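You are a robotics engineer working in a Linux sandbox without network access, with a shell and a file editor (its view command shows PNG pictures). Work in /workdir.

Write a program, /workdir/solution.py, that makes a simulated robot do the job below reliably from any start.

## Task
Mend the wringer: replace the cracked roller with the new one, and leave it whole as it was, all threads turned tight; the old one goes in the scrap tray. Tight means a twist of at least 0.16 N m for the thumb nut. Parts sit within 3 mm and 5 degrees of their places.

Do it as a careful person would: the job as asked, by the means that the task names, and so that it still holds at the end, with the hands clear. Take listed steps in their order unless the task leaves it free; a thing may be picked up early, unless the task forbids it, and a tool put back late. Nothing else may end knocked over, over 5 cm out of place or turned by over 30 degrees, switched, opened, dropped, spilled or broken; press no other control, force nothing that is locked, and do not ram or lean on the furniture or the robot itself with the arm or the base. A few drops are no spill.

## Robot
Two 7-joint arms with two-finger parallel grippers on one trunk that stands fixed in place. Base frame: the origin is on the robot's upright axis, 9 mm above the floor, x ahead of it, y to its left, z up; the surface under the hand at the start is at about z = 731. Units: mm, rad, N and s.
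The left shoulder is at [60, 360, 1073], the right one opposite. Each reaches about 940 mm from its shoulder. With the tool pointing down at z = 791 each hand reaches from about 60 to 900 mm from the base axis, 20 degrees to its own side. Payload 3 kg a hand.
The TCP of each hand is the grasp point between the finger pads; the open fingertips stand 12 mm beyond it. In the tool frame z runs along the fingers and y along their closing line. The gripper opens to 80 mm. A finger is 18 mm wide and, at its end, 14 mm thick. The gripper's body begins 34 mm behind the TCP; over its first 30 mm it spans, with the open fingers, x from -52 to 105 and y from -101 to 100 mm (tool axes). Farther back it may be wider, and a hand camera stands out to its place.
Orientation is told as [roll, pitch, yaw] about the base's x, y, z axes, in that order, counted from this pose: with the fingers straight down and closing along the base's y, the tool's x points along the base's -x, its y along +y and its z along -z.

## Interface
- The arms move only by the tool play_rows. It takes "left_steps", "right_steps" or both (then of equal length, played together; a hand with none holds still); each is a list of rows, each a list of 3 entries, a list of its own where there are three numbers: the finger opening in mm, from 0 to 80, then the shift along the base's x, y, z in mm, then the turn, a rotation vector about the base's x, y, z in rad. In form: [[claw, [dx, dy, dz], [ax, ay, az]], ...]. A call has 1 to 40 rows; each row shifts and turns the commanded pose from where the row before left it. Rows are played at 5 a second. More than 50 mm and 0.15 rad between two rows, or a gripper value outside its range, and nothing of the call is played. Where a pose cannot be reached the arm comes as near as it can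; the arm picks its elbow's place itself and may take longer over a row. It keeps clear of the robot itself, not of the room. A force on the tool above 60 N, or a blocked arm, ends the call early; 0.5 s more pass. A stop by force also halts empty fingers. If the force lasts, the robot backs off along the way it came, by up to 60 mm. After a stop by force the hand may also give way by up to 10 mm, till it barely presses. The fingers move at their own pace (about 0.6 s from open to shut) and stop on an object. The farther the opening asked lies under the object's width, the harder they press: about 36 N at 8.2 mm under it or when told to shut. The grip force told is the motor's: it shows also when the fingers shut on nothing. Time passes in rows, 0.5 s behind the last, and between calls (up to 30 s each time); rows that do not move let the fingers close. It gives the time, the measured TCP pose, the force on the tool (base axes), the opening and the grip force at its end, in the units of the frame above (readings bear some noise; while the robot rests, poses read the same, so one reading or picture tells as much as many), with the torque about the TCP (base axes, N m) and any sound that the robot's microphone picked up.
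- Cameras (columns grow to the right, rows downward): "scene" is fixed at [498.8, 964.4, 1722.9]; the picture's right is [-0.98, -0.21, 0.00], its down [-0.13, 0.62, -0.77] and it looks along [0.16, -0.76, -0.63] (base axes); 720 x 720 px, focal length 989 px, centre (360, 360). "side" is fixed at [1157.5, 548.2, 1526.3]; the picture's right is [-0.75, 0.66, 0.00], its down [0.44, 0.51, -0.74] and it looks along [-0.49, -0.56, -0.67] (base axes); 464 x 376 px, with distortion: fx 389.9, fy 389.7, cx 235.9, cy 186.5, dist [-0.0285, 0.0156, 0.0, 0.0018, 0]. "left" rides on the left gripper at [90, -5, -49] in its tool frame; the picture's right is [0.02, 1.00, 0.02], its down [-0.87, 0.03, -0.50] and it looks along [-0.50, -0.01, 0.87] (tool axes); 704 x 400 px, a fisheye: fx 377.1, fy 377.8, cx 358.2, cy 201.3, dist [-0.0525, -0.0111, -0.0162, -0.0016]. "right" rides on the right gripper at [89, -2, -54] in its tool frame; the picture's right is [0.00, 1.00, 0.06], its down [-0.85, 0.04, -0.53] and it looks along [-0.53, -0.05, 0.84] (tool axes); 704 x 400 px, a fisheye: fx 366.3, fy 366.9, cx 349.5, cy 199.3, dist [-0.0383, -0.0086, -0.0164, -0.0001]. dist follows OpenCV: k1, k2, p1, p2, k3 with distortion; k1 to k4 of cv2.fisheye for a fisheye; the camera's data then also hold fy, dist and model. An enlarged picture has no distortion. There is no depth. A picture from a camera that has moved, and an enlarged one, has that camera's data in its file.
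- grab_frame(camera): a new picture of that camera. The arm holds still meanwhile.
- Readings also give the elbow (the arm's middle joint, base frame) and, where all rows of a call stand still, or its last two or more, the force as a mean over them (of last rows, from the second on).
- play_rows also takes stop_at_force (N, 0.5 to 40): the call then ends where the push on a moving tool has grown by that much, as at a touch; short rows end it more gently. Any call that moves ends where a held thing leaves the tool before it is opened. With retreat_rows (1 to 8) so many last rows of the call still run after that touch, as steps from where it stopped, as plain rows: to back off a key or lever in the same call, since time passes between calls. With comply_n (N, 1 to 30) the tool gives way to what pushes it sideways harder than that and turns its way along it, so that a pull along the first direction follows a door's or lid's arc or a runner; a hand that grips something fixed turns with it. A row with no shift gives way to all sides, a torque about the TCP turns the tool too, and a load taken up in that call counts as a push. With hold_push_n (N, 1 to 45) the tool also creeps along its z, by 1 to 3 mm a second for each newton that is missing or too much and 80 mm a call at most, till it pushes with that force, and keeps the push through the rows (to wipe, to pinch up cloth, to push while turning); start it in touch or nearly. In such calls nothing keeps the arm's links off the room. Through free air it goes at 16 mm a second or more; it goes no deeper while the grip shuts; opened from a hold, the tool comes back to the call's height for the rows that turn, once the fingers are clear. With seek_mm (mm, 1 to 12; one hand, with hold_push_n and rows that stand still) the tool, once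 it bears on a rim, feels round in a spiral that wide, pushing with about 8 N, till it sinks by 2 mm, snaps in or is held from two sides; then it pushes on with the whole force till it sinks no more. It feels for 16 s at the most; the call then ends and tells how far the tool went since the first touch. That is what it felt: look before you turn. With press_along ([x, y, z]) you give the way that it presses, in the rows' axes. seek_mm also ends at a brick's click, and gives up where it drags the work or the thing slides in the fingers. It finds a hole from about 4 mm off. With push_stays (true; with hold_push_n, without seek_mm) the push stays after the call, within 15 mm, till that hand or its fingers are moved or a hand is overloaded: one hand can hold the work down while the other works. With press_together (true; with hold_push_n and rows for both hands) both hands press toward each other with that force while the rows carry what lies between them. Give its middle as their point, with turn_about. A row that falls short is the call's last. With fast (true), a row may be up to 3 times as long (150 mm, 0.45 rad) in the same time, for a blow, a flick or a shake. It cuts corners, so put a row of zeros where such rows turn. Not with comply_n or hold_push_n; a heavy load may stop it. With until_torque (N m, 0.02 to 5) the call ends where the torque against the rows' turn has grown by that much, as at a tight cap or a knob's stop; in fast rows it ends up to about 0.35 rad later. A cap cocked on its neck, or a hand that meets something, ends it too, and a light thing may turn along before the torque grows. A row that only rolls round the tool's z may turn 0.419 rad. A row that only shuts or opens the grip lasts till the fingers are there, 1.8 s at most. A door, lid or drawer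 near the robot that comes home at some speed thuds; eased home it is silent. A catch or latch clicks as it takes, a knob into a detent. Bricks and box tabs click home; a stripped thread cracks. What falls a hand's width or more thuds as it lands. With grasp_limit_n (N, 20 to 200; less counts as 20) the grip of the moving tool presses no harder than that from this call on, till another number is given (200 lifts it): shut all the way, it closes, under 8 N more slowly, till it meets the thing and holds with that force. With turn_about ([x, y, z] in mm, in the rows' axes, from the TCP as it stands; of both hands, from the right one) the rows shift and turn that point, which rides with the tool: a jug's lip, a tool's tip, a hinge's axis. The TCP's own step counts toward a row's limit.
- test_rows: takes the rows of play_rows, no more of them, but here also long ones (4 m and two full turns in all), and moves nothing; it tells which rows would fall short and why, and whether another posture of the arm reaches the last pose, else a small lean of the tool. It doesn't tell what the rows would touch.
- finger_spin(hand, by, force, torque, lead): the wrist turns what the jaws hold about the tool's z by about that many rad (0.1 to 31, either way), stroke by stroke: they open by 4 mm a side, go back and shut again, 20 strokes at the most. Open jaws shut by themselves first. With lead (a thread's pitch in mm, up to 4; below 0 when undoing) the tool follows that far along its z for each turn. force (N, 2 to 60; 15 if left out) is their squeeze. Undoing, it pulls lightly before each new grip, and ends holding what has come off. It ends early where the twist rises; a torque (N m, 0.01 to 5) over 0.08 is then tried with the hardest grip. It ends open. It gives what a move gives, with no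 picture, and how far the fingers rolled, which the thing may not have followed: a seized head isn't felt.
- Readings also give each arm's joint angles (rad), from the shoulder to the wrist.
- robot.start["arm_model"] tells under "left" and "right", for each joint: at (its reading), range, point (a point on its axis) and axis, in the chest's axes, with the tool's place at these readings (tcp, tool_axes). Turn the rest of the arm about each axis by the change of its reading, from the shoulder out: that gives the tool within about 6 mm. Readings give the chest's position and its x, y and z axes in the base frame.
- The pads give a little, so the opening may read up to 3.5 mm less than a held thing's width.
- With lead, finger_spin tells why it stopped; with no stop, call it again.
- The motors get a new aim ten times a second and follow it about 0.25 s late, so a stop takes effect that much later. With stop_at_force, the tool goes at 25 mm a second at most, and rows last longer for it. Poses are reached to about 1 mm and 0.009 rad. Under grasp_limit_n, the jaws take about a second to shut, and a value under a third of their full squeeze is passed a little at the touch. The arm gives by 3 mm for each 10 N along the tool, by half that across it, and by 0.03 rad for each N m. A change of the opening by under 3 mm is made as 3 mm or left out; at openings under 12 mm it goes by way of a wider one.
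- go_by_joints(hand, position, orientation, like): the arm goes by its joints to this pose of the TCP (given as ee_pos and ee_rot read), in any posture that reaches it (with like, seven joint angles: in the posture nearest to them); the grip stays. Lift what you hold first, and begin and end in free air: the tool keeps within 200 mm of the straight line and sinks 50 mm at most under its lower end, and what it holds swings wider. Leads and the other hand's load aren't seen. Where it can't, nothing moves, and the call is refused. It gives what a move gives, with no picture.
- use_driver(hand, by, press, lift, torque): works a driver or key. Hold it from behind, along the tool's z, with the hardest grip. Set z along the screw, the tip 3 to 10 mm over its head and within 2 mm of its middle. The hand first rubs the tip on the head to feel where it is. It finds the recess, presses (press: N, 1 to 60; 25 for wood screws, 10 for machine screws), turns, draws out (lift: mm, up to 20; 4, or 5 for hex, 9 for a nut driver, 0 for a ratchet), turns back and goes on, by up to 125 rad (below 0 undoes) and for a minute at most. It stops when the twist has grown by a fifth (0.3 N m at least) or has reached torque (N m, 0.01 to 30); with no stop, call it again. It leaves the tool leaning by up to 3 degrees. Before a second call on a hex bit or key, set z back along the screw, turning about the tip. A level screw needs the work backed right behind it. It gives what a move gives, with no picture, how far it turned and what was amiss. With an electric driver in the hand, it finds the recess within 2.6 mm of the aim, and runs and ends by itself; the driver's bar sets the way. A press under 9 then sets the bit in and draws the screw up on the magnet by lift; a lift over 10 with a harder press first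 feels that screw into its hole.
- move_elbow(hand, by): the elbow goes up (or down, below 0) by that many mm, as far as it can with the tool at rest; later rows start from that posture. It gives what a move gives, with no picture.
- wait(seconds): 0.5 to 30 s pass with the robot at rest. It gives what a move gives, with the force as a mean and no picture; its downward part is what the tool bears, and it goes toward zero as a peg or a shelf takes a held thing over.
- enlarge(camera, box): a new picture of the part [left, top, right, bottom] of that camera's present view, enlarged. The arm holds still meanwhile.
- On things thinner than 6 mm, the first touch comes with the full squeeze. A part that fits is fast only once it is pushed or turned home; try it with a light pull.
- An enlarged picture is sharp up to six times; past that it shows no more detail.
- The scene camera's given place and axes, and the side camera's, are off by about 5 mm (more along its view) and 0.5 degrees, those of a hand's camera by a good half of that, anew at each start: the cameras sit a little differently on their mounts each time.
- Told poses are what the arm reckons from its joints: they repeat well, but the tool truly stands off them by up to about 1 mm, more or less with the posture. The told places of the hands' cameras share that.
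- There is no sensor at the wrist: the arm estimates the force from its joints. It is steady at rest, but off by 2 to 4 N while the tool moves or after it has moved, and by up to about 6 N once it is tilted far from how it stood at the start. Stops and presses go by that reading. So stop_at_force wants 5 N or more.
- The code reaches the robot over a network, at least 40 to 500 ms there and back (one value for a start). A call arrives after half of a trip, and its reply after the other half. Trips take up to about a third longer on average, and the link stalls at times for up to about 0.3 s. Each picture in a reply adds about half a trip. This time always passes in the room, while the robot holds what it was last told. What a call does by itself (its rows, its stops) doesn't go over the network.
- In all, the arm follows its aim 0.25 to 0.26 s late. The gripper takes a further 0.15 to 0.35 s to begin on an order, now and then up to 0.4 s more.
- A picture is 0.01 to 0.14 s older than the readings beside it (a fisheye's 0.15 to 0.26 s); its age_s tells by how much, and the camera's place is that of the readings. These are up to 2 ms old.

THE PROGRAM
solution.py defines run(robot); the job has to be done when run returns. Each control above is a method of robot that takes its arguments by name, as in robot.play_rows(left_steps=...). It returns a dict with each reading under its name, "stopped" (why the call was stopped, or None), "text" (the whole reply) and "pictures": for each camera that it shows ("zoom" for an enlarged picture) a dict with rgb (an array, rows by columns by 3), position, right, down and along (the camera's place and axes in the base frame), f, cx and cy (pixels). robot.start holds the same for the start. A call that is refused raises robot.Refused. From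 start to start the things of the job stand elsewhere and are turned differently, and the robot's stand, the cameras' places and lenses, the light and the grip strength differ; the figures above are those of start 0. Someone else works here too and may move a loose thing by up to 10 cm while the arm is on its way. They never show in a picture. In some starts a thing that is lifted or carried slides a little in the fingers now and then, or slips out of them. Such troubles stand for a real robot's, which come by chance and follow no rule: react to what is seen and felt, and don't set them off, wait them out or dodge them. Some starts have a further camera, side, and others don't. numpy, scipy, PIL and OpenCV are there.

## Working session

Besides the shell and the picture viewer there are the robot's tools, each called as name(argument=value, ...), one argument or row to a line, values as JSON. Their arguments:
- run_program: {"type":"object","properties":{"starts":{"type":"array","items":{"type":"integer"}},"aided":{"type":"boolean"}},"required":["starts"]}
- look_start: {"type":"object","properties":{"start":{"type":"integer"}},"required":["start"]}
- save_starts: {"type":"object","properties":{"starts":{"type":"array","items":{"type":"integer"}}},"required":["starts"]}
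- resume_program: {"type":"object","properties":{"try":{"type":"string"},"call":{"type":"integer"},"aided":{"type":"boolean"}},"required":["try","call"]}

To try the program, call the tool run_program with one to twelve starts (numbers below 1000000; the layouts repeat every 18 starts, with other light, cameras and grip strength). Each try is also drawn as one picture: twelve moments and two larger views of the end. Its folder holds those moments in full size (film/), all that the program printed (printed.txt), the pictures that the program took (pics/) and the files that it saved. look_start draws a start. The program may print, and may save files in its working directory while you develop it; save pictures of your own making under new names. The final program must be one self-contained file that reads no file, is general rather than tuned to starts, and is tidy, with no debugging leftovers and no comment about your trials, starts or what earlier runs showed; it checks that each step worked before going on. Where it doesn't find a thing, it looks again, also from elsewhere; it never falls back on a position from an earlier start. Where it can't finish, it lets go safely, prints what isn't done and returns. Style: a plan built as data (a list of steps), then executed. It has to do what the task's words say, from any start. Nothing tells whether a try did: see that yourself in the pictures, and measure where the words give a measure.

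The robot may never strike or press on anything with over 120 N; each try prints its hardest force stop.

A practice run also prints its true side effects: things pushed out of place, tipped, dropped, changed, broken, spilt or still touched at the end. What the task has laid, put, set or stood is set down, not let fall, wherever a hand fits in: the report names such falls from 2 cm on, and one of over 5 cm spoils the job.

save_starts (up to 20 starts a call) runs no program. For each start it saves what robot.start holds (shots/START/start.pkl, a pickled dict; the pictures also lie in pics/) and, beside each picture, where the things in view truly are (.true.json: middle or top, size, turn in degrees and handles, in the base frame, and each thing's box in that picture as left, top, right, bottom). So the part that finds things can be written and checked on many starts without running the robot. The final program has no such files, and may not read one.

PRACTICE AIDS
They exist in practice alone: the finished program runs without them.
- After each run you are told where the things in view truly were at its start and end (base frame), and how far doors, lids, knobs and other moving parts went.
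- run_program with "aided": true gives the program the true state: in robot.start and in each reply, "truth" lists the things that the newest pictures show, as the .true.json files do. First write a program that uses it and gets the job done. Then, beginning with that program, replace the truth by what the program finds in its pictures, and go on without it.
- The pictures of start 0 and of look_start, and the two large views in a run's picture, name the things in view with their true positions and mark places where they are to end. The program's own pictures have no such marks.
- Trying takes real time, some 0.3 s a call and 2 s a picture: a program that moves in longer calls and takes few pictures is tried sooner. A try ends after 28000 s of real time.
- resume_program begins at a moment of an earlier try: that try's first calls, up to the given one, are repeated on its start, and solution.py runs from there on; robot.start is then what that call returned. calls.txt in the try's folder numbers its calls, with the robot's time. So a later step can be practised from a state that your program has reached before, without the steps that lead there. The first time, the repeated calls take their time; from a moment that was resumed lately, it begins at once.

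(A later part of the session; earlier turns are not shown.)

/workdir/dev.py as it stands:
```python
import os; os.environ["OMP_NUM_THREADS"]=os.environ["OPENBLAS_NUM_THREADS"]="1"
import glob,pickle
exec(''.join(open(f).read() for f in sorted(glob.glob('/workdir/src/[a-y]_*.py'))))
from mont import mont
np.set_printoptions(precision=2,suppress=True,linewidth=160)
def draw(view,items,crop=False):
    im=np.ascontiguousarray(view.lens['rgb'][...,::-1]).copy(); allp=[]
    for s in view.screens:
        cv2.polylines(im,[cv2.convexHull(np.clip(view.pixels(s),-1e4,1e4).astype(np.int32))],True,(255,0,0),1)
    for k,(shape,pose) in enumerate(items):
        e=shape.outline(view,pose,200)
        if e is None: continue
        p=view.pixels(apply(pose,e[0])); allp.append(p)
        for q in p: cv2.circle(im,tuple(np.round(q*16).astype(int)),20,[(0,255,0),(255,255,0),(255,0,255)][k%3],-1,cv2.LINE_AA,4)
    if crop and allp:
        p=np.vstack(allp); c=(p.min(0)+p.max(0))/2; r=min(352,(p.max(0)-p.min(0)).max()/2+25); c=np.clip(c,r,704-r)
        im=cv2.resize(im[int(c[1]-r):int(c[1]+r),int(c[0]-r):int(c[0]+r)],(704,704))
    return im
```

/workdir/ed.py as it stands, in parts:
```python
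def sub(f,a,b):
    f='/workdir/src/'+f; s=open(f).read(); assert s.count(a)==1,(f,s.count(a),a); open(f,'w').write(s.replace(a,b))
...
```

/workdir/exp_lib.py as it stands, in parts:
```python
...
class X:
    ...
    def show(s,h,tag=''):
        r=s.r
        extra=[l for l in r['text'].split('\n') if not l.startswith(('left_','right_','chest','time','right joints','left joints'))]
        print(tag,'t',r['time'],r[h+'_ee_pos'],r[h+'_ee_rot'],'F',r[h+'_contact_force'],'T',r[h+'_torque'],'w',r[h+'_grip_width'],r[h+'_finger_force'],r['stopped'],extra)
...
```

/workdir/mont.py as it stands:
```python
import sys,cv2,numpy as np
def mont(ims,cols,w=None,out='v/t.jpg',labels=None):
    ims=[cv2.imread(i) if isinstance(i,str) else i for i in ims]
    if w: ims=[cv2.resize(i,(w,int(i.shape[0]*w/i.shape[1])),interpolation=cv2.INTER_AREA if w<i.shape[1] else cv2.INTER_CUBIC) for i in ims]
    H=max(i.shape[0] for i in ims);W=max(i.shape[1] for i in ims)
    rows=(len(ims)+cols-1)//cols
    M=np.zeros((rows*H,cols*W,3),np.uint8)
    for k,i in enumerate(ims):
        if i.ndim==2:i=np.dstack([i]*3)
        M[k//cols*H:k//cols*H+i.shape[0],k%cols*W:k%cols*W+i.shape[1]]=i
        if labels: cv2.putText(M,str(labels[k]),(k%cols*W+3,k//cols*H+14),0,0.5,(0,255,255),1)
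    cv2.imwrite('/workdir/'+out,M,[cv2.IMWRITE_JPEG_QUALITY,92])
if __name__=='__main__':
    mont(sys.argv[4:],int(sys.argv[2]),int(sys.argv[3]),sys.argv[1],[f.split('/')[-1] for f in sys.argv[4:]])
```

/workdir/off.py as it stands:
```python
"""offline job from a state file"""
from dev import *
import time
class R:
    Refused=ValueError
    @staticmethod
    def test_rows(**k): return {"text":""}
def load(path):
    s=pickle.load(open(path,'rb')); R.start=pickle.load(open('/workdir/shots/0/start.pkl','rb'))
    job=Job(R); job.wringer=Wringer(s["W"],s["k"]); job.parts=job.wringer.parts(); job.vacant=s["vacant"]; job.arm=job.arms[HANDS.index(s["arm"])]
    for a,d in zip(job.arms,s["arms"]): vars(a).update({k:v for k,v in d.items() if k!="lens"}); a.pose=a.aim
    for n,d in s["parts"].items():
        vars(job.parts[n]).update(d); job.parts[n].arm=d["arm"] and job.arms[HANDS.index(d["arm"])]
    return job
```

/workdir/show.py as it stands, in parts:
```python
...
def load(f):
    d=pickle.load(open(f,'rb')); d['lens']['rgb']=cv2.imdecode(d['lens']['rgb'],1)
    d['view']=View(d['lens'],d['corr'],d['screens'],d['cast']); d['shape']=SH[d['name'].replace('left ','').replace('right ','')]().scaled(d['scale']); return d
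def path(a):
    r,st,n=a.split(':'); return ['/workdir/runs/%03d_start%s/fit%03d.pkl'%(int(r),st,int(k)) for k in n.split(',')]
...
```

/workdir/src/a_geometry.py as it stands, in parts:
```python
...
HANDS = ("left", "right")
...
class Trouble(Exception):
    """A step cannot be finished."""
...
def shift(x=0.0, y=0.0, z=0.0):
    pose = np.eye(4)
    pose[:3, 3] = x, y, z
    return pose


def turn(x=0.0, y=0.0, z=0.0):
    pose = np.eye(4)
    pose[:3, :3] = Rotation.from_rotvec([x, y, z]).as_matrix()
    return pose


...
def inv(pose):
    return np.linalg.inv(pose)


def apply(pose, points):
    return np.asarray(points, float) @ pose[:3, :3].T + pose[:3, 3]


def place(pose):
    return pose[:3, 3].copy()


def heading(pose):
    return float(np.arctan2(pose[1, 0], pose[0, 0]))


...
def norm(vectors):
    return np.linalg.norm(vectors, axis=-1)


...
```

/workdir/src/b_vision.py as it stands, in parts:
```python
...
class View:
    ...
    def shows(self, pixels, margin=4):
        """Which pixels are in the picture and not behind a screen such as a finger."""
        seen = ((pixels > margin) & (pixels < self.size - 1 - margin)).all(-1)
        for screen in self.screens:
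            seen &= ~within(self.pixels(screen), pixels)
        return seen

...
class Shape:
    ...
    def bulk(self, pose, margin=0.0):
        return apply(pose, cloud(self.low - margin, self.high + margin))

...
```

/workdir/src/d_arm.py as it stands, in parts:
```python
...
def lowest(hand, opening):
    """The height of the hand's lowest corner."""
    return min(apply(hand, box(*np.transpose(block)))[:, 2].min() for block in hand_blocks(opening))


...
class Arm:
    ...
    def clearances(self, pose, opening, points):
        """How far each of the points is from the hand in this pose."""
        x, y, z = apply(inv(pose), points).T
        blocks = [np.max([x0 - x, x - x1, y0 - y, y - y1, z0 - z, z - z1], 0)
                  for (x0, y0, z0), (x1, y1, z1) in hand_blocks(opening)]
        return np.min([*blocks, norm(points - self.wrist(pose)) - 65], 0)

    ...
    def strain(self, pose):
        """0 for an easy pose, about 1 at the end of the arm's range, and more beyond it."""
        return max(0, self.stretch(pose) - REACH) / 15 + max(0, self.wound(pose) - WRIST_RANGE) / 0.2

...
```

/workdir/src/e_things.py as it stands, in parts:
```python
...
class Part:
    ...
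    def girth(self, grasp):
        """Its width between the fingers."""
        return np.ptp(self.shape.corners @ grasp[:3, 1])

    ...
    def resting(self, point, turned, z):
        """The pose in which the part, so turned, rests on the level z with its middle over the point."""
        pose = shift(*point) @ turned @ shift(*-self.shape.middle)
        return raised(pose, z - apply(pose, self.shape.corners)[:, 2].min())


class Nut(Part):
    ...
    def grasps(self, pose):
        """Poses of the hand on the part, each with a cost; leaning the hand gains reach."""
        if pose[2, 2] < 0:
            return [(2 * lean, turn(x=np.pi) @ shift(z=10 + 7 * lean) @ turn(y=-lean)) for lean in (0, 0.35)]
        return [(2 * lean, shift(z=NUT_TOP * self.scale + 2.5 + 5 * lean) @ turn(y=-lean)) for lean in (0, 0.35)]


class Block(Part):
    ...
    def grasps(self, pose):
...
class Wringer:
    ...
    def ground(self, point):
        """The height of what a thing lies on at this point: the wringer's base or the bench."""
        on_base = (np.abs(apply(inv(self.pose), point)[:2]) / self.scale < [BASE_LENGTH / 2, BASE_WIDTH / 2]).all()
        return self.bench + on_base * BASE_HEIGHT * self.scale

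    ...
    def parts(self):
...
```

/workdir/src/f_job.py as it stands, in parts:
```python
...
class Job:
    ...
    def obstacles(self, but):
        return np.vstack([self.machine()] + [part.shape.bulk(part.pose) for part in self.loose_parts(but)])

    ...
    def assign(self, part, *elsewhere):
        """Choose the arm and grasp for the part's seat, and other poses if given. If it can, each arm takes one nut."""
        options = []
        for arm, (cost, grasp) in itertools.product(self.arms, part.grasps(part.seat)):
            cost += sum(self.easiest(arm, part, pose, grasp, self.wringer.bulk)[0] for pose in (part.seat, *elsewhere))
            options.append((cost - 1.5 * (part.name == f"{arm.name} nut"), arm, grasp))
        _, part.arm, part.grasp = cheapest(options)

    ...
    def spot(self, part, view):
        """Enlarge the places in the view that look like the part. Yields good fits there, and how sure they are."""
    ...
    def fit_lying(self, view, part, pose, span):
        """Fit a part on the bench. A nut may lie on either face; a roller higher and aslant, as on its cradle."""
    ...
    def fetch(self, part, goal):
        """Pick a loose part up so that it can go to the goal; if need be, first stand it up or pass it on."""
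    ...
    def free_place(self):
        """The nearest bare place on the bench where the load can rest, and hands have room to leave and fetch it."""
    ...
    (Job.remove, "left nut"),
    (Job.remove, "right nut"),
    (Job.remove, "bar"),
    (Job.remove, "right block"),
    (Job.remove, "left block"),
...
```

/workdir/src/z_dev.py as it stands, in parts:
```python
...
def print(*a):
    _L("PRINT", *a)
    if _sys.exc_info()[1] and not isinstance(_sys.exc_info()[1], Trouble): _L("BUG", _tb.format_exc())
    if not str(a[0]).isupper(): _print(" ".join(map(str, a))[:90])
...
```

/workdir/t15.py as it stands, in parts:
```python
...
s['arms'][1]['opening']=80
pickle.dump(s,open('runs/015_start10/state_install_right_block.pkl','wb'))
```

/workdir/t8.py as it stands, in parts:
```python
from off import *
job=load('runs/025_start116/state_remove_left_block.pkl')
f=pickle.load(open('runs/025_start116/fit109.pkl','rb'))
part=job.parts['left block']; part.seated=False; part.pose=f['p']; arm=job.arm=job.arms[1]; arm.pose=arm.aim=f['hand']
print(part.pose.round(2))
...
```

```bash
cd /workdir && awk '/STEP tighten left nut/{f=1} f' runs/025_start114/dev.txt | sed -E 's/ J \[.*\]//' | cut -c1-150 | awk 'NR<26 || (NR>128 && NR<150)'
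```

```text
STEP tighten left nut call 373 t 783.5
 c374 t790.6 l 31 move [785.7, 113.1, 959.7] [0.0, -0.002, 0.977] F [0.6, -0.1, -0.4] Tz -0.18 w 41.9 0.1
 c375 t791.8 l 3 feel [786.4, 112.8, 951.1] [0.002, 0.0, 0.979] F [1.8, -0.7, 0.7] Tz 0.0 w 41.9 0.0
 c376 t792.9 l 2 jaws [786.5, 112.8, 951.4] [0.002, 0.0, 0.979] F [1.9, -0.7, 0.7] Tz -0.01 w 41.9 0.1
 c377 t794.7 l 6 feel [785.8, 112.7, 926.4] [0.002, 0.0, 0.979] F [2.4, 2.0, 0.4] Tz 0.04 w 41.9 0.1
 c378 t798.2 l 10 swing [786.2, 112.3, 926.7] [0.002, -0.002, -2.658] F [-1.0, -0.3, 3.5] Tz -0.02 w 26.7 36.2
 c379 t799.0 l 1 tighten [785.8, 111.9, 926.6] [0.002, -0.002, -2.726] F [-3.8, -1.0, 1.4] Tz -0.01 w 26.7 35.2
 c380 t799.9 l 1 tighten [786.6, 112.6, 926.8] [0.002, -0.002, -2.795] F [-0.3, -1.6, -0.1] Tz -0.16 w 26.4 33.5
 c381 t800.7 l 1 tighten [786.2, 112.5, 926.9] [0.004, -0.002, -2.862] F [2.7, -5.0, -0.9] Tz -0.04 w 26.4 32.9
 c382 t801.6 l 1 tighten [786.3, 112.5, 926.9] [0.004, 0.0, -2.922] F [-0.2, -1.7, 0.6] Tz 0.23 w 26.4 37.4
 c383 t802.4 l 1 tighten [786.1, 112.5, 926.8] [0.002, 0.002, -2.995] F [1.5, -0.7, 0.9] Tz 0.24 w 26.4 38.8
 c384 t803.2 l 1 tighten [786.1, 112.5, 926.8] [0.002, 0.002, -3.063] F [0.6, 0.3, 1.4] Tz 0.22 w 26.7 40.0
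 c385 t804.1 l 1 tighten [786.1, 112.5, 926.8] [0.002, 0.002, -3.133] F [0.0, 0.6, 1.9] Tz 0.09 w 26.7 40.7
 c386 t804.9 l 1 tighten [785.7, 112.6, 926.6] [0.002, 0.003, 3.079] F [3.0, -1.6, -0.7] Tz 0.11 w 26.7 40.5
 c387 t806.4 l 2 jaws [785.7, 112.6, 926.7] [0.002, 0.003, 3.07] F [1.3, 0.8, -1.1] Tz -0.02 w 38.8 0.0
 c388 t809.2 l 11 swing [786.1, 113.1, 926.5] [0.002, 0.005, 0.988] F [0.5, -1.5, -0.8] Tz -0.14 w 38.8 0.1
 c389 t812.5 l 10 swing [786.3, 112.4, 926.8] [0.002, 0.003, -2.664] F [4.4, -3.3, -1.2] Tz 0.07 w 26.7 36.6
 c390 t813.3 l 1 tighten [785.9, 112.2, 926.8] [0.001, 0.004, -2.731] F [-2.5, -1.3, 1.0] Tz -0.09 w 26.7 35.8
 c391 t814.2 l 1 tighten [786.3, 112.6, 926.7] [0.002, 0.005, -2.797] F [2.2, -3.9, -0.8] Tz -0.17 w 26.4 34.0
 c392 t815.1 l 1 tighten [785.9, 112.5, 926.7] [0.002, 0.003, -2.862] F [-1.2, -2.1, 0.0] Tz -0.11 w 26.4 33.2
 c393 t815.9 l 1 tighten [786.1, 112.6, 926.7] [0.002, 0.004, -2.923] F [0.9, -0.9, -1.1] Tz 0.2 w 26.4 34.0
 c394 t816.7 l 1 tighten [785.4, 112.2, 926.9] [0.002, 0.006, -2.991] F [1.4, -3.3, 0.0] Tz 0.19 w 26.4 34.5
 c395 t817.6 l 1 tighten [786.0, 112.4, 926.6] [0.002, 0.0, -3.065] F [1.0, -2.6, -2.0] Tz 0.18 w 26.7 35.9
 c396 t818.4 l 1 tighten [785.4, 112.3, 926.7] [0.002, 0.002, -3.135] F [1.5, -3.6, -2.7] Tz 0.21 w 26.7 36.8
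 c397 t819.3 l 1 tighten [786.3, 112.4, 926.5] [0.002, 0.001, 3.077] F [0.4, -2.0, -0.4] Tz 0.19 w 26.7 36.6
 c501 t962.3 l 1 tighten [786.0, 112.6, 927.8] [0.002, 0.0, -3.058] F [2.0, -0.2, -0.6] Tz 0.12 w 26.7 36.0
 c502 t963.2 l 1 tighten [786.1, 112.6, 927.8] [0.002, 0.002, -3.124] F [1.6, -0.3, -0.5] Tz 0.08 w 26.7 36.8
 c503 t964.0 l 1 tighten [786.2, 112.6, 927.7] [0.002, 0.004, 3.088] F [3.9, -2.6, -0.4] Tz 0.0 w 26.7 36.3
 c504 t965.5 l 2 jaws [785.3, 112.2, 927.2] [0.002, 0.004, 3.077] F [1.9, 0.0, -0.1] Tz -0.13 w 38.8 0.1
 c505 t968.3 l 11 swing [785.6, 112.5, 927.7] [-0.002, 0.0, 0.998] F [-0.2, 0.3, 1.3] Tz -0.12 w 38.8 0.1
 c507 t970.3 l 1 move [786.2, 112.8, 926.3] [-0.002, 0.0, 0.979] F [1.2, 0.0, -1.3] Tz -0.02 w 38.8 0.1
 c508 t973.7 l 10 swing [786.1, 112.4, 927.5] [0.0, 0.0, -2.656] F [-1.6, 0.5, -1.5] Tz 0.07 w 27.0 36.5
 c509 t974.6 l 1 tighten [786.3, 112.5, 927.5] [0.0, 0.0, -2.724] F [-1.2, 0.3, -2.3] Tz 0.05 w 26.7 35.9
 c510 t975.4 l 1 tighten [786.5, 112.6, 927.5] [0.002, 0.002, -2.795] F [-0.4, 0.0, -2.1] Tz -0.06 w 26.4 34.1
 c511 t976.3 l 1 tighten [786.6, 112.6, 927.5] [0.002, 0.002, -2.863] F [0.5, -0.4, -2.8] Tz 0.03 w 26.4 33.1
 c512 t977.1 l 1 tighten [786.0, 112.5, 927.5] [0.003, 0.002, -2.925] F [0.9, -1.4, -2.5] Tz 0.27 w 26.4 33.0
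 c513 t978.0 l 1 tighten [786.1, 112.5, 927.5] [0.002, 0.002, -2.991] F [1.0, -0.7, -1.7] Tz 0.24 w 26.4 34.9
 c514 t978.8 l 1 tighten [786.2, 112.5, 927.5] [0.002, 0.004, -3.06] F [2.5, -0.6, -0.7] Tz 0.2 w 26.7 36.2
 c515 t979.6 l 1 tighten [786.3, 112.5, 927.6] [0.002, 0.004, -3.135] F [2.8, 0.5, 0.4] Tz 0.1 w 26.7 36.4
 c516 t980.5 l 1 tighten [786.1, 112.5, 927.5] [0.002, 0.0, 3.079] F [1.7, 0.3, 0.7] Tz 0.03 w 26.7 36.2
 c517 t981.9 l 2 jaws [786.1, 112.6, 927.3] [0.002, 0.0, 3.079] F [2.0, 0.5, -1.3] Tz -0.11 w 38.8 0.1
PRINT tighten left nut: the left nut does not get tight
 c518 t983.4 l 2 jaws [786.1, 112.6, 927.3] [0.002, 0.0, 3.079] F [2.1, 0.6, -1.3] Tz -0.11 w 52.7 0.1
 c519 t985.8 l 9 feel [786.1, 112.9, 966.7] [0.002, 0.0, 3.077] F [0.9, -0.7, -0.7] Tz -0.3 w 52.7 0.0
 c520 t992.7 l 31 move [786.4, 112.4, 959.8] [0.001, -0.002, 0.979] F [0.4, 0.3, 1.1] Tz -0.22 w 41.9 0.2
 c521 t994.0 l 3 feel [786.0, 112.6, 951.0] [0.002, -0.002, 0.977] F [0.9, -0.5, -1.2] Tz -0.24 w 41.9 0.1
```

```bash
cd /workdir && cat > t9.py <<'EOF'
import glob,re,sys,numpy as np
for f in sorted(sum([glob.glob(f'runs/{r}_*/dev.txt') for r in sys.argv[1:]],[])):
    g=[]; out=[]
    for l in open(f):
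        m=re.match(r' c\d+ t[\d.]+ \w \d+ (\w+) .* Tz (\S+) w (\S+) (\S+)',l)
        if m and m[1]=='tighten': g.append(list(map(float,m.groups()[1:])))
        elif m and g:
            g=np.array(g); out.append('%.2f/%.1f/%.1f@%.0f'%(g[:,0].max()-float(m[2]),np.ptp(g[:,1]),np.ptp(g[:,2]),g[:,2].mean())); g=[]
        if l.startswith('STEP tighten'): out.append('|')
    if out: print(f[5:-8],*out)
EOF
python t9.py 017 025
```

```text
017_start101 | 0.50/0.4/0.7@43 | 0.51/0.8/0.8@43
017_start102 | 0.54/0.7/2.9@34 | 0.50/0.5/3.5@37
017_start104 | 0.89/0.8/0.8@44 | 0.85/0.8/0.8@44
017_start105 | 0.63/0.6/3.6@38 | 0.49/0.6/3.8@37
017_start106 | 0.70/0.5/0.7@44 | 0.69/0.5/1.5@44
017_start108 | 0.46/0.6/2.3@39 | 0.49/0.6/3.4@37
017_start109 | 0.65/0.6/4.3@39 | 0.65/0.4/3.8@37
017_start110 | 0.86/0.0/1.1@38 0.75/0.7/0.9@38 | 0.70/0.7/1.1@38
025_start113 | 0.67/0.4/1.5@38 | 0.36/0.4/0.9@38
025_start114 | 0.26/0.3/7.8@37 0.19/0.3/3.6@35 0.29/0.3/3.7@35 0.47/0.3/3.5@35 0.30/0.3/3.6@35 0.34/0.3/2.9@35 0.42/0.3/8.2@37 0.24/0.3/3.8@35 0.38/0.3/2.9@35 0.39/0.3/3.3@35 0.33/0.3/3.6@35 0.38/0.3/3.4@35 0.64/0.7/0.3@63 | 0.35/0.3/3.3@37 0.41/0.3/3.6@38 0.24/0.3/4.0@37 0.42/0.3/3.4@38 0.31/0.3/3.6@38 0.52/0.3/4.1@38 0.40/0.3/3.7@35 0.55/0.3/3.1@38 0.34/0.3/3.3@37 0.43/0.3/3.9@38 0.35/0.3/3.7@37 0.31/0.3/3.2@38 0.80/0.7/1.0@63
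025_start117 | 0.48/0.6/7.1@35 | 0.40/0.5/3.7@35
025_start118 | 0.41/0.6/3.4@35 | 0.61/0.6/2.3@35
025_start119 | 0.32/0.6/2.1@36 | 0.31/0.6/5.5@34
025_start120 | 0.66/0.5/1.2@40 | 0.69/0.5/0.9@40
025_start121 | 0.49/0.6/2.6@36 | 0.65/0.6/2.5@38
025_start122 | 0.52/0.7/4.1@32 | 0.48/0.7/4.0@33
025_start123 | 0.52/0.4/1.0@38 | 0.59/0.7/0.9@38
025_start124 | 0.91/0.7/2.4@39 | 0.63/0.7/2.7@38
```

```bash
cd /workdir && cat show.py; cat > t10.py <<'EOF'
from dev import *
# radius of the fisheye's lit circle
for s in range(0,18,2):
    st=pickle.load(open(f'shots/{s}/start.pkl','rb'))
    for h in HANDS:
        p=st['pictures'][h]; g=p['rgb'].mean(2); yy,xx=np.mgrid[:g.shape[0],:g.shape[1]]
        out=[]
        for cx,cy in ((p['cx'],p['cy']),(352,200)):
            r=np.hypot(xx-cx,yy-cy); out.append([int(np.median(g[(r>=a)&(r<a+4)])) for a in range(320,372,6)])
        print(s,h,round(p['f']),round(p['cx']),round(p['cy']),*out)
EOF
python t10.py
```

```text
from dev import *
import sys,os
SH={'nut':nut_shape,'block':block_shape,'bar':bar_shape,'tray':tray_shape,'old roller':lambda:roller_shape(is_light_wood),'new roller':lambda:roller_shape(is_white)}
def load(f):
    d=pickle.load(open(f,'rb')); d['lens']['rgb']=cv2.imdecode(d['lens']['rgb'],1)
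    d['view']=View(d['lens'],d['corr'],d['screens'],d['cast']); d['shape']=SH[d['name'].replace('left ','').replace('right ','')]().scaled(d['scale']); return d
def path(a):
    r,st,n=a.split(':'); return ['/workdir/runs/%03d_start%s/fit%03d.pkl'%(int(r),st,int(k)) for k in n.split(',')]
if __name__=='__main__':
    fs=[f for a in sys.argv[3:] for f in path(a)]; D=[load(f) for f in fs]
    if os.environ.get('RE'):
        for d in D: d['p'],d['q']=fit(d['view'],d['shape'],d['pose'],d['ways'],d['spans'])
    mont([draw(d['view'],[(d['shape'],d['p'])],crop=bool(os.environ.get('CROP'))) for d in D],int(sys.argv[1]),int(sys.argv[2]),'v/a.jpg',['%s:%s %s %.2f'%(f.split('/')[3][9:],f[-7:-4],d['who'],d['q']) for f,d in zip(fs,D)])
0 left 377 358 201 [114, 118, 121, 128, 122, 102, 103, 112, 93] [104, 107, 122, 122, 119, 107, 108, 109, 54]
0 right 366 350 199 [114, 112, 108, 109, 112, 114, 90, 91, 84] [110, 109, 104, 109, 109, 103, 104, 105, 72]
2 left 347 342 207 [113, 113, 114, 109, 116, 99, 0, 0, 0] [115, 115, 114, 110, 75, 54, 34, 0, 0]
2 right 368 356 203 [120, 121, 120, 121, 121, 106, 106, 110, 46] [120, 122, 123, 121, 122, 111, 98, 94, 42]
4 left 366 360 202 [110, 111, 112, 115, 118, 119, 104, 96, 89] [100, 108, 112, 113, 113, 112, 117, 124, 117]
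4 right 363 364 199 [114, 114, 114, 113, 114, 108, 99, 0, 0] [118, 118, 118, 119, 110, 39, 2, 2, 2]
6 left 361 347 200 [111, 114, 111, 112, 111, 118, 0, 0, 0] [109, 111, 112, 109, 116, 90, 66, 0, 0]
6 right 354 356 207 [94, 93, 94, 95, 94, 93, 94, 88, 58] [94, 94, 95, 94, 95, 95, 96, 86, 51]
8 left 375 360 192 [133, 131, 128, 130, 133, 131, 139, 119, 96] [135, 134, 134, 133, 135, 136, 118, 106, 40]
8 right 364 354 205 [93, 93, 90, 91, 88, 92, 88, 63, 0] [94, 94, 91, 91, 88, 87, 88, 69, 0]
10 left 352 348 202 [114, 113, 111, 112, 115, 124, 75, 0, 0] [114, 114, 113, 114, 116, 120, 78, 0, 0]
10 right 369 359 195 [92, 94, 96, 97, 100, 100, 92, 107, 0] [89, 91, 94, 97, 98, 99, 106, 68, 1]
12 left 352 335 198 [109, 113, 115, 117, 118, 122, 120, 118, 1] [121, 123, 124, 122, 115, 78, 56, 55, 60]
12 right 357 366 209 [102, 106, 107, 100, 92, 92, 81, 0, 0] [103, 100, 99, 100, 105, 76, 1, 1, 0]
14 left 359 366 208 [139, 141, 141, 142, 138, 129, 127, 128, 91] [123, 127, 134, 136, 135, 136, 118, 75, 2]
14 right 348 358 209 [74, 70, 72, 71, 65, 61, 58, 41, 0] [85, 80, 75, 68, 68, 64, 57, 22, 0]
16 left 392 356 212 [110, 106, 103, 102, 103, 103, 99, 101, 0] [105, 103, 100, 97, 102, 103, 97, 114, 1]
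16 right 360 331 198 [134, 134, 138, 134, 125, 98, 0, 0, 0] [125, 124, 94, 28, 26, 64, 46, 47, 1]
```

```bash
cd /workdir && cp -r src src_025 && cat ed.py && python - <<'EOF'
from ed import *
sub('b_vision.py','''        for screen in self.screens:
            seen &=''','''        if self.lens.get("model") == "fisheye":
            seen &= norm(pixels - [self.lens["cx"], self.lens["cy"]]) < 0.485 * self.size[0]
        for screen in self.screens:
            seen &=''')
EOF
cat > t11.py <<'EOF'
import off; from off import *
import show,os,re,sys
from multiprocessing import Pool
def one(d):
    if not os.path.exists(d+'/state_scrap_old_roller.pkl'): return
    L=open(d+'/dev.txt').read().split('STEP scrap old roller')[1]
    m=re.search(r'FIT (\d+) fit_lying tray',L)
    if not m: return
    f=show.load(d+'/fit%03d.pkl'%int(m[1])); 
    if len(f['screens'])<4: return
    job=off.load(d+'/state_scrap_old_roller.pkl'); tray=job.parts['tray']; job.load=job.parts['old roller']; true=tray.pose.copy()
    out=[d[5:]]
    for shifted in (0,1):
        tray.pose=true@shift(shifted*70,shifted*30); out.append('|')
        for sure,pose in job.spot(tray,f['view']):
            out.append('%.2f %s'%(sure,place(inv(true)@pose)[:2].round()))
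            if sure>tray.certain: break
    p,q=job.fit_lying(f['view'],tray,true,16); out.append('known: %.2f %s'%(q,place(inv(true)@p)[:2].round()))
    return ' '.join(out)
with Pool(4) as p:
    for r in p.map(one,sorted(glob.glob('runs/017_*')+glob.glob('runs/02[235]_*'))):
        if r: print(r)
EOF
python t11.py
```

```text
def sub(f,a,b):
    f='/workdir/src/'+f; s=open(f).read(); assert s.count(a)==1,(f,s.count(a),a); open(f,'w').write(s.replace(a,b))
def between(f,a,b,new):
    f='/workdir/src/'+f; s=open(f).read(); assert s.count(a)==1,(f,s.count(a),a); i=s.index(a); j=s.index(b,i+1) if b else len(s); open(f,'w').write(s[:i]+new+s[j:])
017_start101 | 0.76 [-2.  1.] | 0.76 [-2.  1.] known: 0.76 [-2.  1.]
017_start102 | 0.81 [ 1. -0.] | 0.81 [ 1. -0.] known: 0.80 [ 1. -0.]
017_start103 | 0.78 [-3.  2.] | 0.78 [-3.  2.] known: 0.69 [-3.  2.]
017_start104 | 0.55 [3. 2.] | 0.55 [3. 2.] known: 0.57 [3. 2.]
017_start105 | 0.63 [0. 4.] | 0.63 [0. 4.] known: 0.61 [0. 4.]
017_start106 | 0.91 [ 4. -1.] | 0.91 [ 4. -1.] known: 0.92 [ 4. -1.]
017_start107 | 0.52 [ 0. -2.] | 0.52 [ 0. -2.] known: 0.52 [ 0. -2.]
017_start108 | 0.85 [3. 2.] | 0.85 [3. 2.] known: 0.87 [3. 2.]
017_start109 | 0.58 [1. 1.] | 0.58 [1. 1.] known: 0.59 [1. 1.]
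017_start110 | 0.77 [5. 0.] | 0.77 [5. 0.] known: 0.92 [5. 0.]
017_start111 | 0.70 [1. 2.] | 0.70 [1. 2.] known: 0.70 [1. 2.]
017_start112 | 0.55 [-2. -9.] | 0.55 [-2. -9.] known: 0.50 [-1.  4.]
022_start1 | 0.79 [-4. -1.] | 0.79 [-4. -1.] known: 0.84 [-4. -2.]
022_start14 | 0.72 [-4. -3.] | 0.72 [-4. -3.] known: 0.88 [-3. -3.]
022_start3 | 0.57 [-2. -2.] | 0.57 [-2. -2.] known: 0.83 [-2. -2.]
023_start7 | 0.81 [-3.  1.] | 0.81 [-3.  1.] known: 0.92 [-3.  1.]
023_start8 | 0.41 [-3.  0.] 0.13 [-67.   1.] 0.01 [84.  0.] | 0.41 [-3.  0.] 0.13 [-67.   1.] 0.01 [84.  0.] known: 0.91 [-3.  0.]
023_start9 | 0.80 [-3.  2.] | 0.80 [-3.  2.] known: 0.76 [-3.  2.]
025_start113 | 0.88 [-1. -1.] | 0.88 [-1. -1.] known: 0.92 [-1. -1.]
025_start114 | 0.81 [-1. -0.] | 0.81 [-1. -0.] known: 0.89 [-1. -1.]
025_start115 | 0.56 [30. -2.] | 0.56 [30. -2.] known: 0.85 [-4. -2.]
025_start117 | 0.78 [-2.  2.] | 0.78 [-2.  2.] known: 0.86 [-2.  2.]
025_start118 | 0.84 [-3. -2.] | 0.84 [-3. -2.] known: 0.95 [-3. -2.]
025_start119 | 0.87 [-2. -0.] | 0.87 [-2. -0.] known: 0.95 [-2. -0.]
025_start120 | 0.92 [-1. -3.] | 0.92 [-1. -3.] known: 0.95 [-1. -3.]
025_start121 | 0.79 [ 4. -1.] | 0.79 [ 4. -1.] known: 0.72 [ 4. -1.]
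025_start122 | 0.85 [ 1. -1.] | 0.85 [ 1. -1.] known: 0.95 [ 1. -1.]
025_start123 | 0.75 [-2. -2.] | 0.75 [-2. -2.] known: 0.89 [-2. -2.]
025_start124 | 0.80 [-1.  2.] | 0.80 [-1.  2.] known: 0.91 [-1.  2.]
```

```bash
cd /workdir && cat > t12.py <<'EOF'
"""offline planning check: parts lying at random near their way; perfect sight"""
import off; from off import *
import sys,os,collections
from multiprocessing import Pool
def mock(job,log):
    def find(part,*v): part.astray=False
    def inspect(part,arm,hand): job.arm=arm
    def can_go(t): return job.arm.strain(t)<1.4
    def close_on(part,pose,grasp):
        arm=job.arm; t=pose@grasp; o=part.girth(grasp)+16
        hit=(arm.clearances(t,o,job.obstacles(part))<-2).sum()
        log.append('%s%s'%(arm.name[0],'!' if hit>1 else '')+('' if part is job.target else '(o)'))
        if hit>1 or lowest(t,o)<job.wringer.bench-4: raise Trouble('hit')
        arm.pose=arm.aim=t; job.load=part; job.held=inv(grasp); job.source=None; part.seated=part.astray=False
    def put_down(pose): job.load.pose=pose; job.load.failures=[]; job.load=None
    def hand_over():
        job.arm,=[a for a in job.arms if a is not job.arm]; job.held=inv(job.load.grasps(np.eye(4))[0][1]); job.arm.pose=job.arm.aim=shift(560,0,1050); log.append('H')
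    vars(job).update(find=find,inspect=inspect,can_go=can_go,close_on=close_on,put_down=put_down,hand_over=hand_over,lift=lambda by:None)
STEPS={'block':[('remove_left_block','left block'),('remove_right_block','right block'),('install_left_block','left block'),('install_right_block','right block')],
 'nut':[('remove_left_nut','left nut'),('remove_right_nut','right nut'),('run_down_left_nut','left nut'),('run_down_right_nut','right nut')],
 'roller':[('scrap_old_roller','old roller'),('install_new_roller','new roller')],'bar':[('remove_bar','bar'),('install_bar','bar')]}
DIRS=sorted(glob.glob('runs/025_*')+glob.glob('runs/017_start10[124568]')+glob.glob('runs/017_start1[01][90]'))
def setup(kind,seed):
    rng=np.random.default_rng(seed)
    while True:
        step,name=STEPS[kind][rng.integers(len(STEPS[kind]))]; f=rng.choice(DIRS)+'/state_%s.pkl'%step
        if os.path.exists(f): break
    job=off.load(f); part=job.target=job.parts[name]; W=job.wringer; rest=part.pose
    if name=='old roller': rest=job.parts['tray'].pose
    elif part.seated: rest=W.pose@shift(place(inv(W.pose)@part.seat)[0],130)
    part.seated=False; part.handled=True
    O=job.obstacles(part); 
    while True:
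        u=rng.random(); p=u*place(part.seat)+(1-u)*place(rest)+rng.normal(0,45,3)
        yaw=heading(W.pose)+rng.normal(0,.35) if part.end else rng.uniform(-3.2,3.2)
        g=W.ground(p); pose=part.resting(p,turn(z=yaw)@part.rests[rng.integers(kind=='block',len(part.rests))],g)
        loc=apply(inv(pose),O[O[:,2]>g+3]); 
        if ((loc>part.shape.low-5)&(loc<part.shape.high+5)).all(1).any(): continue
        q=apply(inv(W.pose),part.shape.bulk(pose))
        if q[:,1].max()>205 or len({W.ground(x) for x in part.shape.bulk(pose)})>1 or ((abs(q[:,0])<130)&(abs(q[:,1])<20)).any(): continue
        break
    part.pose=pose; part.astray=True
    goal=job.parts['tray'].pose@shift(z=23) if name=='old roller' else part.seat
    if name=='old roller': job.assign(part,goal)
    return job,part,goal,f,step
def one(a):
    job,part,goal,f,step=setup(*a); log=[]; mock(job,log); where=apply(inv(job.wringer.pose)@part.pose,part.shape.middle).round(); t=time.time(); ok=False
    for attempt in range(5):
        try:
            if job.load: job.put_down(job.source)
            job.fetch(part,goal)
            if step.startswith('remove'): job.put_down(job.free_place())
            ok=True; break
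        except Trouble as e: log.append('' if str(e)=='hit' else '['+str(e)[:22]+']')
    return ok,a[1],f[5:].replace('state_','')[:-4],where,' '.join(log),time.time()-t
if __name__=='__main__':
    with Pool(os.cpu_count()) as p: R_=p.map(one,[(sys.argv[1],s) for s in range(int(sys.argv[2]))],1)
    print(sys.argv[1],'ok',sum(r[0] for r in R_),'of',len(R_),'picks',sorted(collections.Counter(len(r[4].split()) for r in R_ if r[0]).items()),'hits in ok',sum('!' in r[4] for r in R_ if r[0]),'max time %.0f'%max(r[5] for r in R_))
    for r in [r for r in R_ if not r[0]][:int(sys.argv[3])]: print(*r[1:4],r[4][:90])
EOF
nproc; time python t12.py block 120 25
```

```text
2
block ok 98 of 120 picks [(2, 28), (3, 67), (4, 1), (5, 1), (9, 1)] hits in ok 2 max time 4
1 025_start115/remove_right_block [-91.  86.  14.] r!  l!  r(o) r!  l!  r! 
6 025_start115/remove_right_block [-95.  99.  14.] r!  l!  r(o) r!  r!  l! 
7 025_start117/install_right_block [-257.   37.   14.] r!  r!  r!  r!  r! 
10 025_start124/install_right_block [-237.   41.   13.] r!  r!  r!  r!  r! 
15 025_start118/install_right_block [-225.   43.   13.] r!  r!  r!  r!  r! 
25 017_start105/install_left_block [204. -57.  13.] [the left block cannot ] [the left block cannot ] [the left block cannot ] [the left block
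26 025_start114/install_right_block [-214.  -55.   13.] [the right block cannot] [the right block cannot] [the right block cannot] [the right bloc
29 017_start102/install_right_block [-256.  -12.   13.] [the right block cannot] [the right block cannot] [the right block cannot] [the right bloc
34 017_start101/remove_left_block [141. -98.  13.] [the left block cannot ] [the left block cannot ] [the left block cannot ] [the left block
35 017_start109/remove_left_block [119. -92.  14.] [the left block cannot ] [the left block cannot ] [the left block cannot ] [the left block
49 017_start110/remove_left_block [112.  76.  13.] l!  r!  l(o) l!  r!  l! 
53 017_start101/install_right_block [-200.  -44.   13.] [the right block cannot] [the right block cannot] [the right block cannot] [the right bloc
54 017_start106/remove_right_block [-101.  127.   13.] r!  r!  r(o) r!  l!  r! 
60 017_start109/remove_left_block [62. 89. 14.] l!  r!  r(o) l!  r!  l! 
62 025_start117/remove_right_block [-217.   66.   14.] r!  r!  r!  r!  r! 
69 025_start116/remove_left_block [117.  92.  14.] r!  l!  l(o) r!  l!  r! 
72 025_start121/install_right_block [218. -36.  13.] l l l l l [the right block cannot] l l l l [the right block cannot] l l l l [the right blo
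91 017_start108/install_left_block [84. 89. 13.] r!  l!  l(o) r!  l!  r! 
95 025_start115/remove_right_block [-120.  -84.   14.] [the right block cannot] [the right block cannot] [the right block cannot] [the right bloc
100 025_start121/install_right_block [-10.  92.  13.] l l l l l l l l [the right block cannot] l l l l l l l l [the right block cannot] l l l l 
105 025_start117/remove_right_block [-110.  -88.   14.] [the right block cannot] [the right block cannot] [the right block cannot] [the right bloc
109 025_start121/remove_right_block [-73.  82.  13.] l l l l l l l l [the right block cannot] l l l l l l l l [the right block cannot] l l l l 
real	0m22.531s
user	0m43.677s
sys	0m0.360s
```

```bash
cd /workdir; for k in nut roller bar; do python t12.py $k 100 16; done
```

```text
nut ok 83 of 100 picks [(1, 41), (3, 42)] hits in ok 0 max time 4
1 025_start115/remove_right_nut [-210.   -4.    6.] r!  r!  r!  r!  r! 
6 025_start115/remove_right_nut [-211.  -16.    6.] [the right nut cannot b] [the right nut cannot b] [the right nut cannot b] [the right nut 
9 025_start122/remove_right_nut [-204.  -41.    6.] [the right nut cannot b] [the right nut cannot b] [the right nut cannot b] [the right nut 
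14 025_start121/remove_left_nut [217. -24.   6.] l H [there is no room on th] l H [there is no room on th] l H [there is no room on th] l H
17 025_start121/run_down_left_nut [195. 106.   6.] l H [there is no room on th] l H [there is no room on th] l H [there is no room on th] l H
20 017_start108/run_down_right_nut [-199.   -7.    6.] r!  r!  r!  r!  r! 
26 025_start114/run_down_right_nut [-139.   72.    6.] r!  l!  r!  l!  r! 
34 017_start101/remove_left_nut [171. -98.   6.] [the left nut cannot be] [the left nut cannot be] [the left nut cannot be] [the left nut c
35 017_start109/remove_left_nut [150. -92.   6.] [the left nut cannot be] [the left nut cannot be] [the left nut cannot be] [the left nut c
55 025_start121/run_down_right_nut [-95. -76.   6.] l H [there is no room on th] l H [there is no room on th] l H [there is no room on th] l H
59 025_start121/run_down_left_nut [195.  81.   6.] l H [there is no room on th] l H [there is no room on th] l H [there is no room on th] l H
61 017_start110/remove_right_nut [-189.   54.    6.] r!  r!  r!  r!  r! 
66 025_start123/run_down_right_nut [-122.   75.    6.] r!  r!  r!  r!  r! 
72 025_start121/run_down_right_nut [-56.  98.   6.] l H [there is no room on th] l H [there is no room on th] l H [there is no room on th] l H
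92 025_start117/remove_right_nut [-213.   67.    6.] r!  r!  r!  r!  r! 
93 025_start124/run_down_right_nut [-225.  -52.    6.] [the right nut cannot b] [the right nut cannot b] [the right nut cannot b] [the right nut 
roller ok 57 of 100 picks [(1, 56), (2, 1)] hits in ok 1 max time 26
1 025_start115/scrap_old_roller [-35. -81.  20.] [the old roller cannot ] [the old roller cannot ] [the old roller cannot ] [the old roller
6 025_start115/scrap_old_roller [-64. -83.  20.] [the old roller cannot ] [the old roller cannot ] [the old roller cannot ] [the old roller
8 017_start109/install_new_roller [83. 82. 20.] r!  r!  r(o) r(o) r!  r  l! 
9 025_start122/scrap_old_roller [ -38. -100.   20.] [the old roller cannot ] [the old roller cannot ] [the old roller cannot ] [the old roller
11 017_start104/scrap_old_roller [ -9. -97.  20.] [the old roller cannot ] [the old roller cannot ] [the old roller cannot ] [the old roller
14 025_start121/scrap_old_roller [-300.   61.   18.] l!  l!  l!  l!  l! 
21 025_start120/scrap_old_roller [-19. -99.  19.] [the old roller cannot ] [the old roller cannot ] [the old roller cannot ] [the old roller
23 025_start118/scrap_old_roller [ -98. -108.   19.] [the old roller cannot ] [the old roller cannot ] [the old roller cannot ] [the old roller
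24 017_start109/scrap_old_roller [-109.  -93.   20.] [the old roller cannot ] [the old roller cannot ] [the old roller cannot ] [the old roller
27 025_start118/scrap_old_roller [-105.  -92.   19.] [the old roller cannot ] [the old roller cannot ] [the old roller cannot ] [the old roller
30 017_start106/scrap_old_roller [-27. -82.  18.] [the old roller cannot ] [the old roller cannot ] [the old roller cannot ] [the old roller
34 017_start101/scrap_old_roller [ -6. -97.  19.] [the old roller cannot ] [the old roller cannot ] [the old roller cannot ] [the old roller
35 017_start109/scrap_old_roller [   0. -102.   20.] [the old roller cannot ] [the old roller cannot ] [the old roller cannot ] [the old roller
36 017_start105/scrap_old_roller [ -31. -111.   19.] [the old roller cannot ] [the old roller cannot ] [the old roller cannot ] [the old roller
37 025_start119/scrap_old_roller [-162.  -95.   19.] r(o) [the old roller cannot ] [the old roller cannot ] [the old roller cannot ] [the old r
39 025_start115/scrap_old_roller [ -28. -160.   20.] [the old roller cannot ] [the old roller cannot ] [the old roller cannot ] [the old roller
bar ok 58 of 100 picks [(1, 56), (5, 1), (6, 1)] hits in ok 1 max time 2
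1 025_start115/remove_bar [ 34. -85.   7.] [the bar cannot be pick] [the bar cannot be pick] [the bar cannot be pick] [the bar cannot
4 025_start123/install_bar [-163.  -75.    7.] r!  r!  r!  r!  r! 
5 025_start121/install_bar [73. 94.  7.] l(o) l(o) [the bar cannot be pick] [the bar cannot be pick] [the bar cannot be pick] [the 
6 025_start115/remove_bar [-52. -85.   7.] [the bar cannot be pick] [the bar cannot be pick] [the bar cannot be pick] [the bar cannot
11 017_start104/remove_bar [51. 86.  7.] r!  l!  r(o) r!  l!  r! 
14 025_start121/remove_bar [41. 77.  7.] l!  l!  l(o) l(o) l!  l!  l! 
18 017_start110/install_bar [-34. -83.   7.] [the bar cannot be pick] [the bar cannot be pick] [the bar cannot be pick] [the bar cannot
20 017_start108/install_bar [ 29. -76.   7.] [the bar cannot be pick] [the bar cannot be pick] [the bar cannot be pick] [the bar cannot
22 017_start110/install_bar [-337.  -95.    7.] [the bar cannot be pick] [the bar cannot be pick] [the bar cannot be pick] [the bar cannot
23 025_start118/remove_bar [-54.  72.   7.] l!  l!  l(o) r(o) l!  l!  l! 
24 017_start109/remove_bar [-81. -95.   7.] [the bar cannot be pick] [the bar cannot be pick] [the bar cannot be pick] [the bar cannot
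26 025_start114/install_bar [114.  96.   7.] l!  l!  l(o) r(o) l!  l!  l! 
34 017_start101/remove_bar [ 29. -98.   7.] [the bar cannot be pick] [the bar cannot be pick] [the bar cannot be pick] [the bar cannot
35 017_start109/remove_bar [   4. -102.    7.] [the bar cannot be pick] [the bar cannot be pick] [the bar cannot be pick] [the bar cannot
38 025_start114/remove_bar [ 65. 102.   7.] l!  l!  r(o) l!  l!  l! 
39 025_start115/remove_bar [  -3. -162.    7.] [the bar cannot be pick] [the bar cannot be pick] [the bar cannot be pick] [the bar cannot
```

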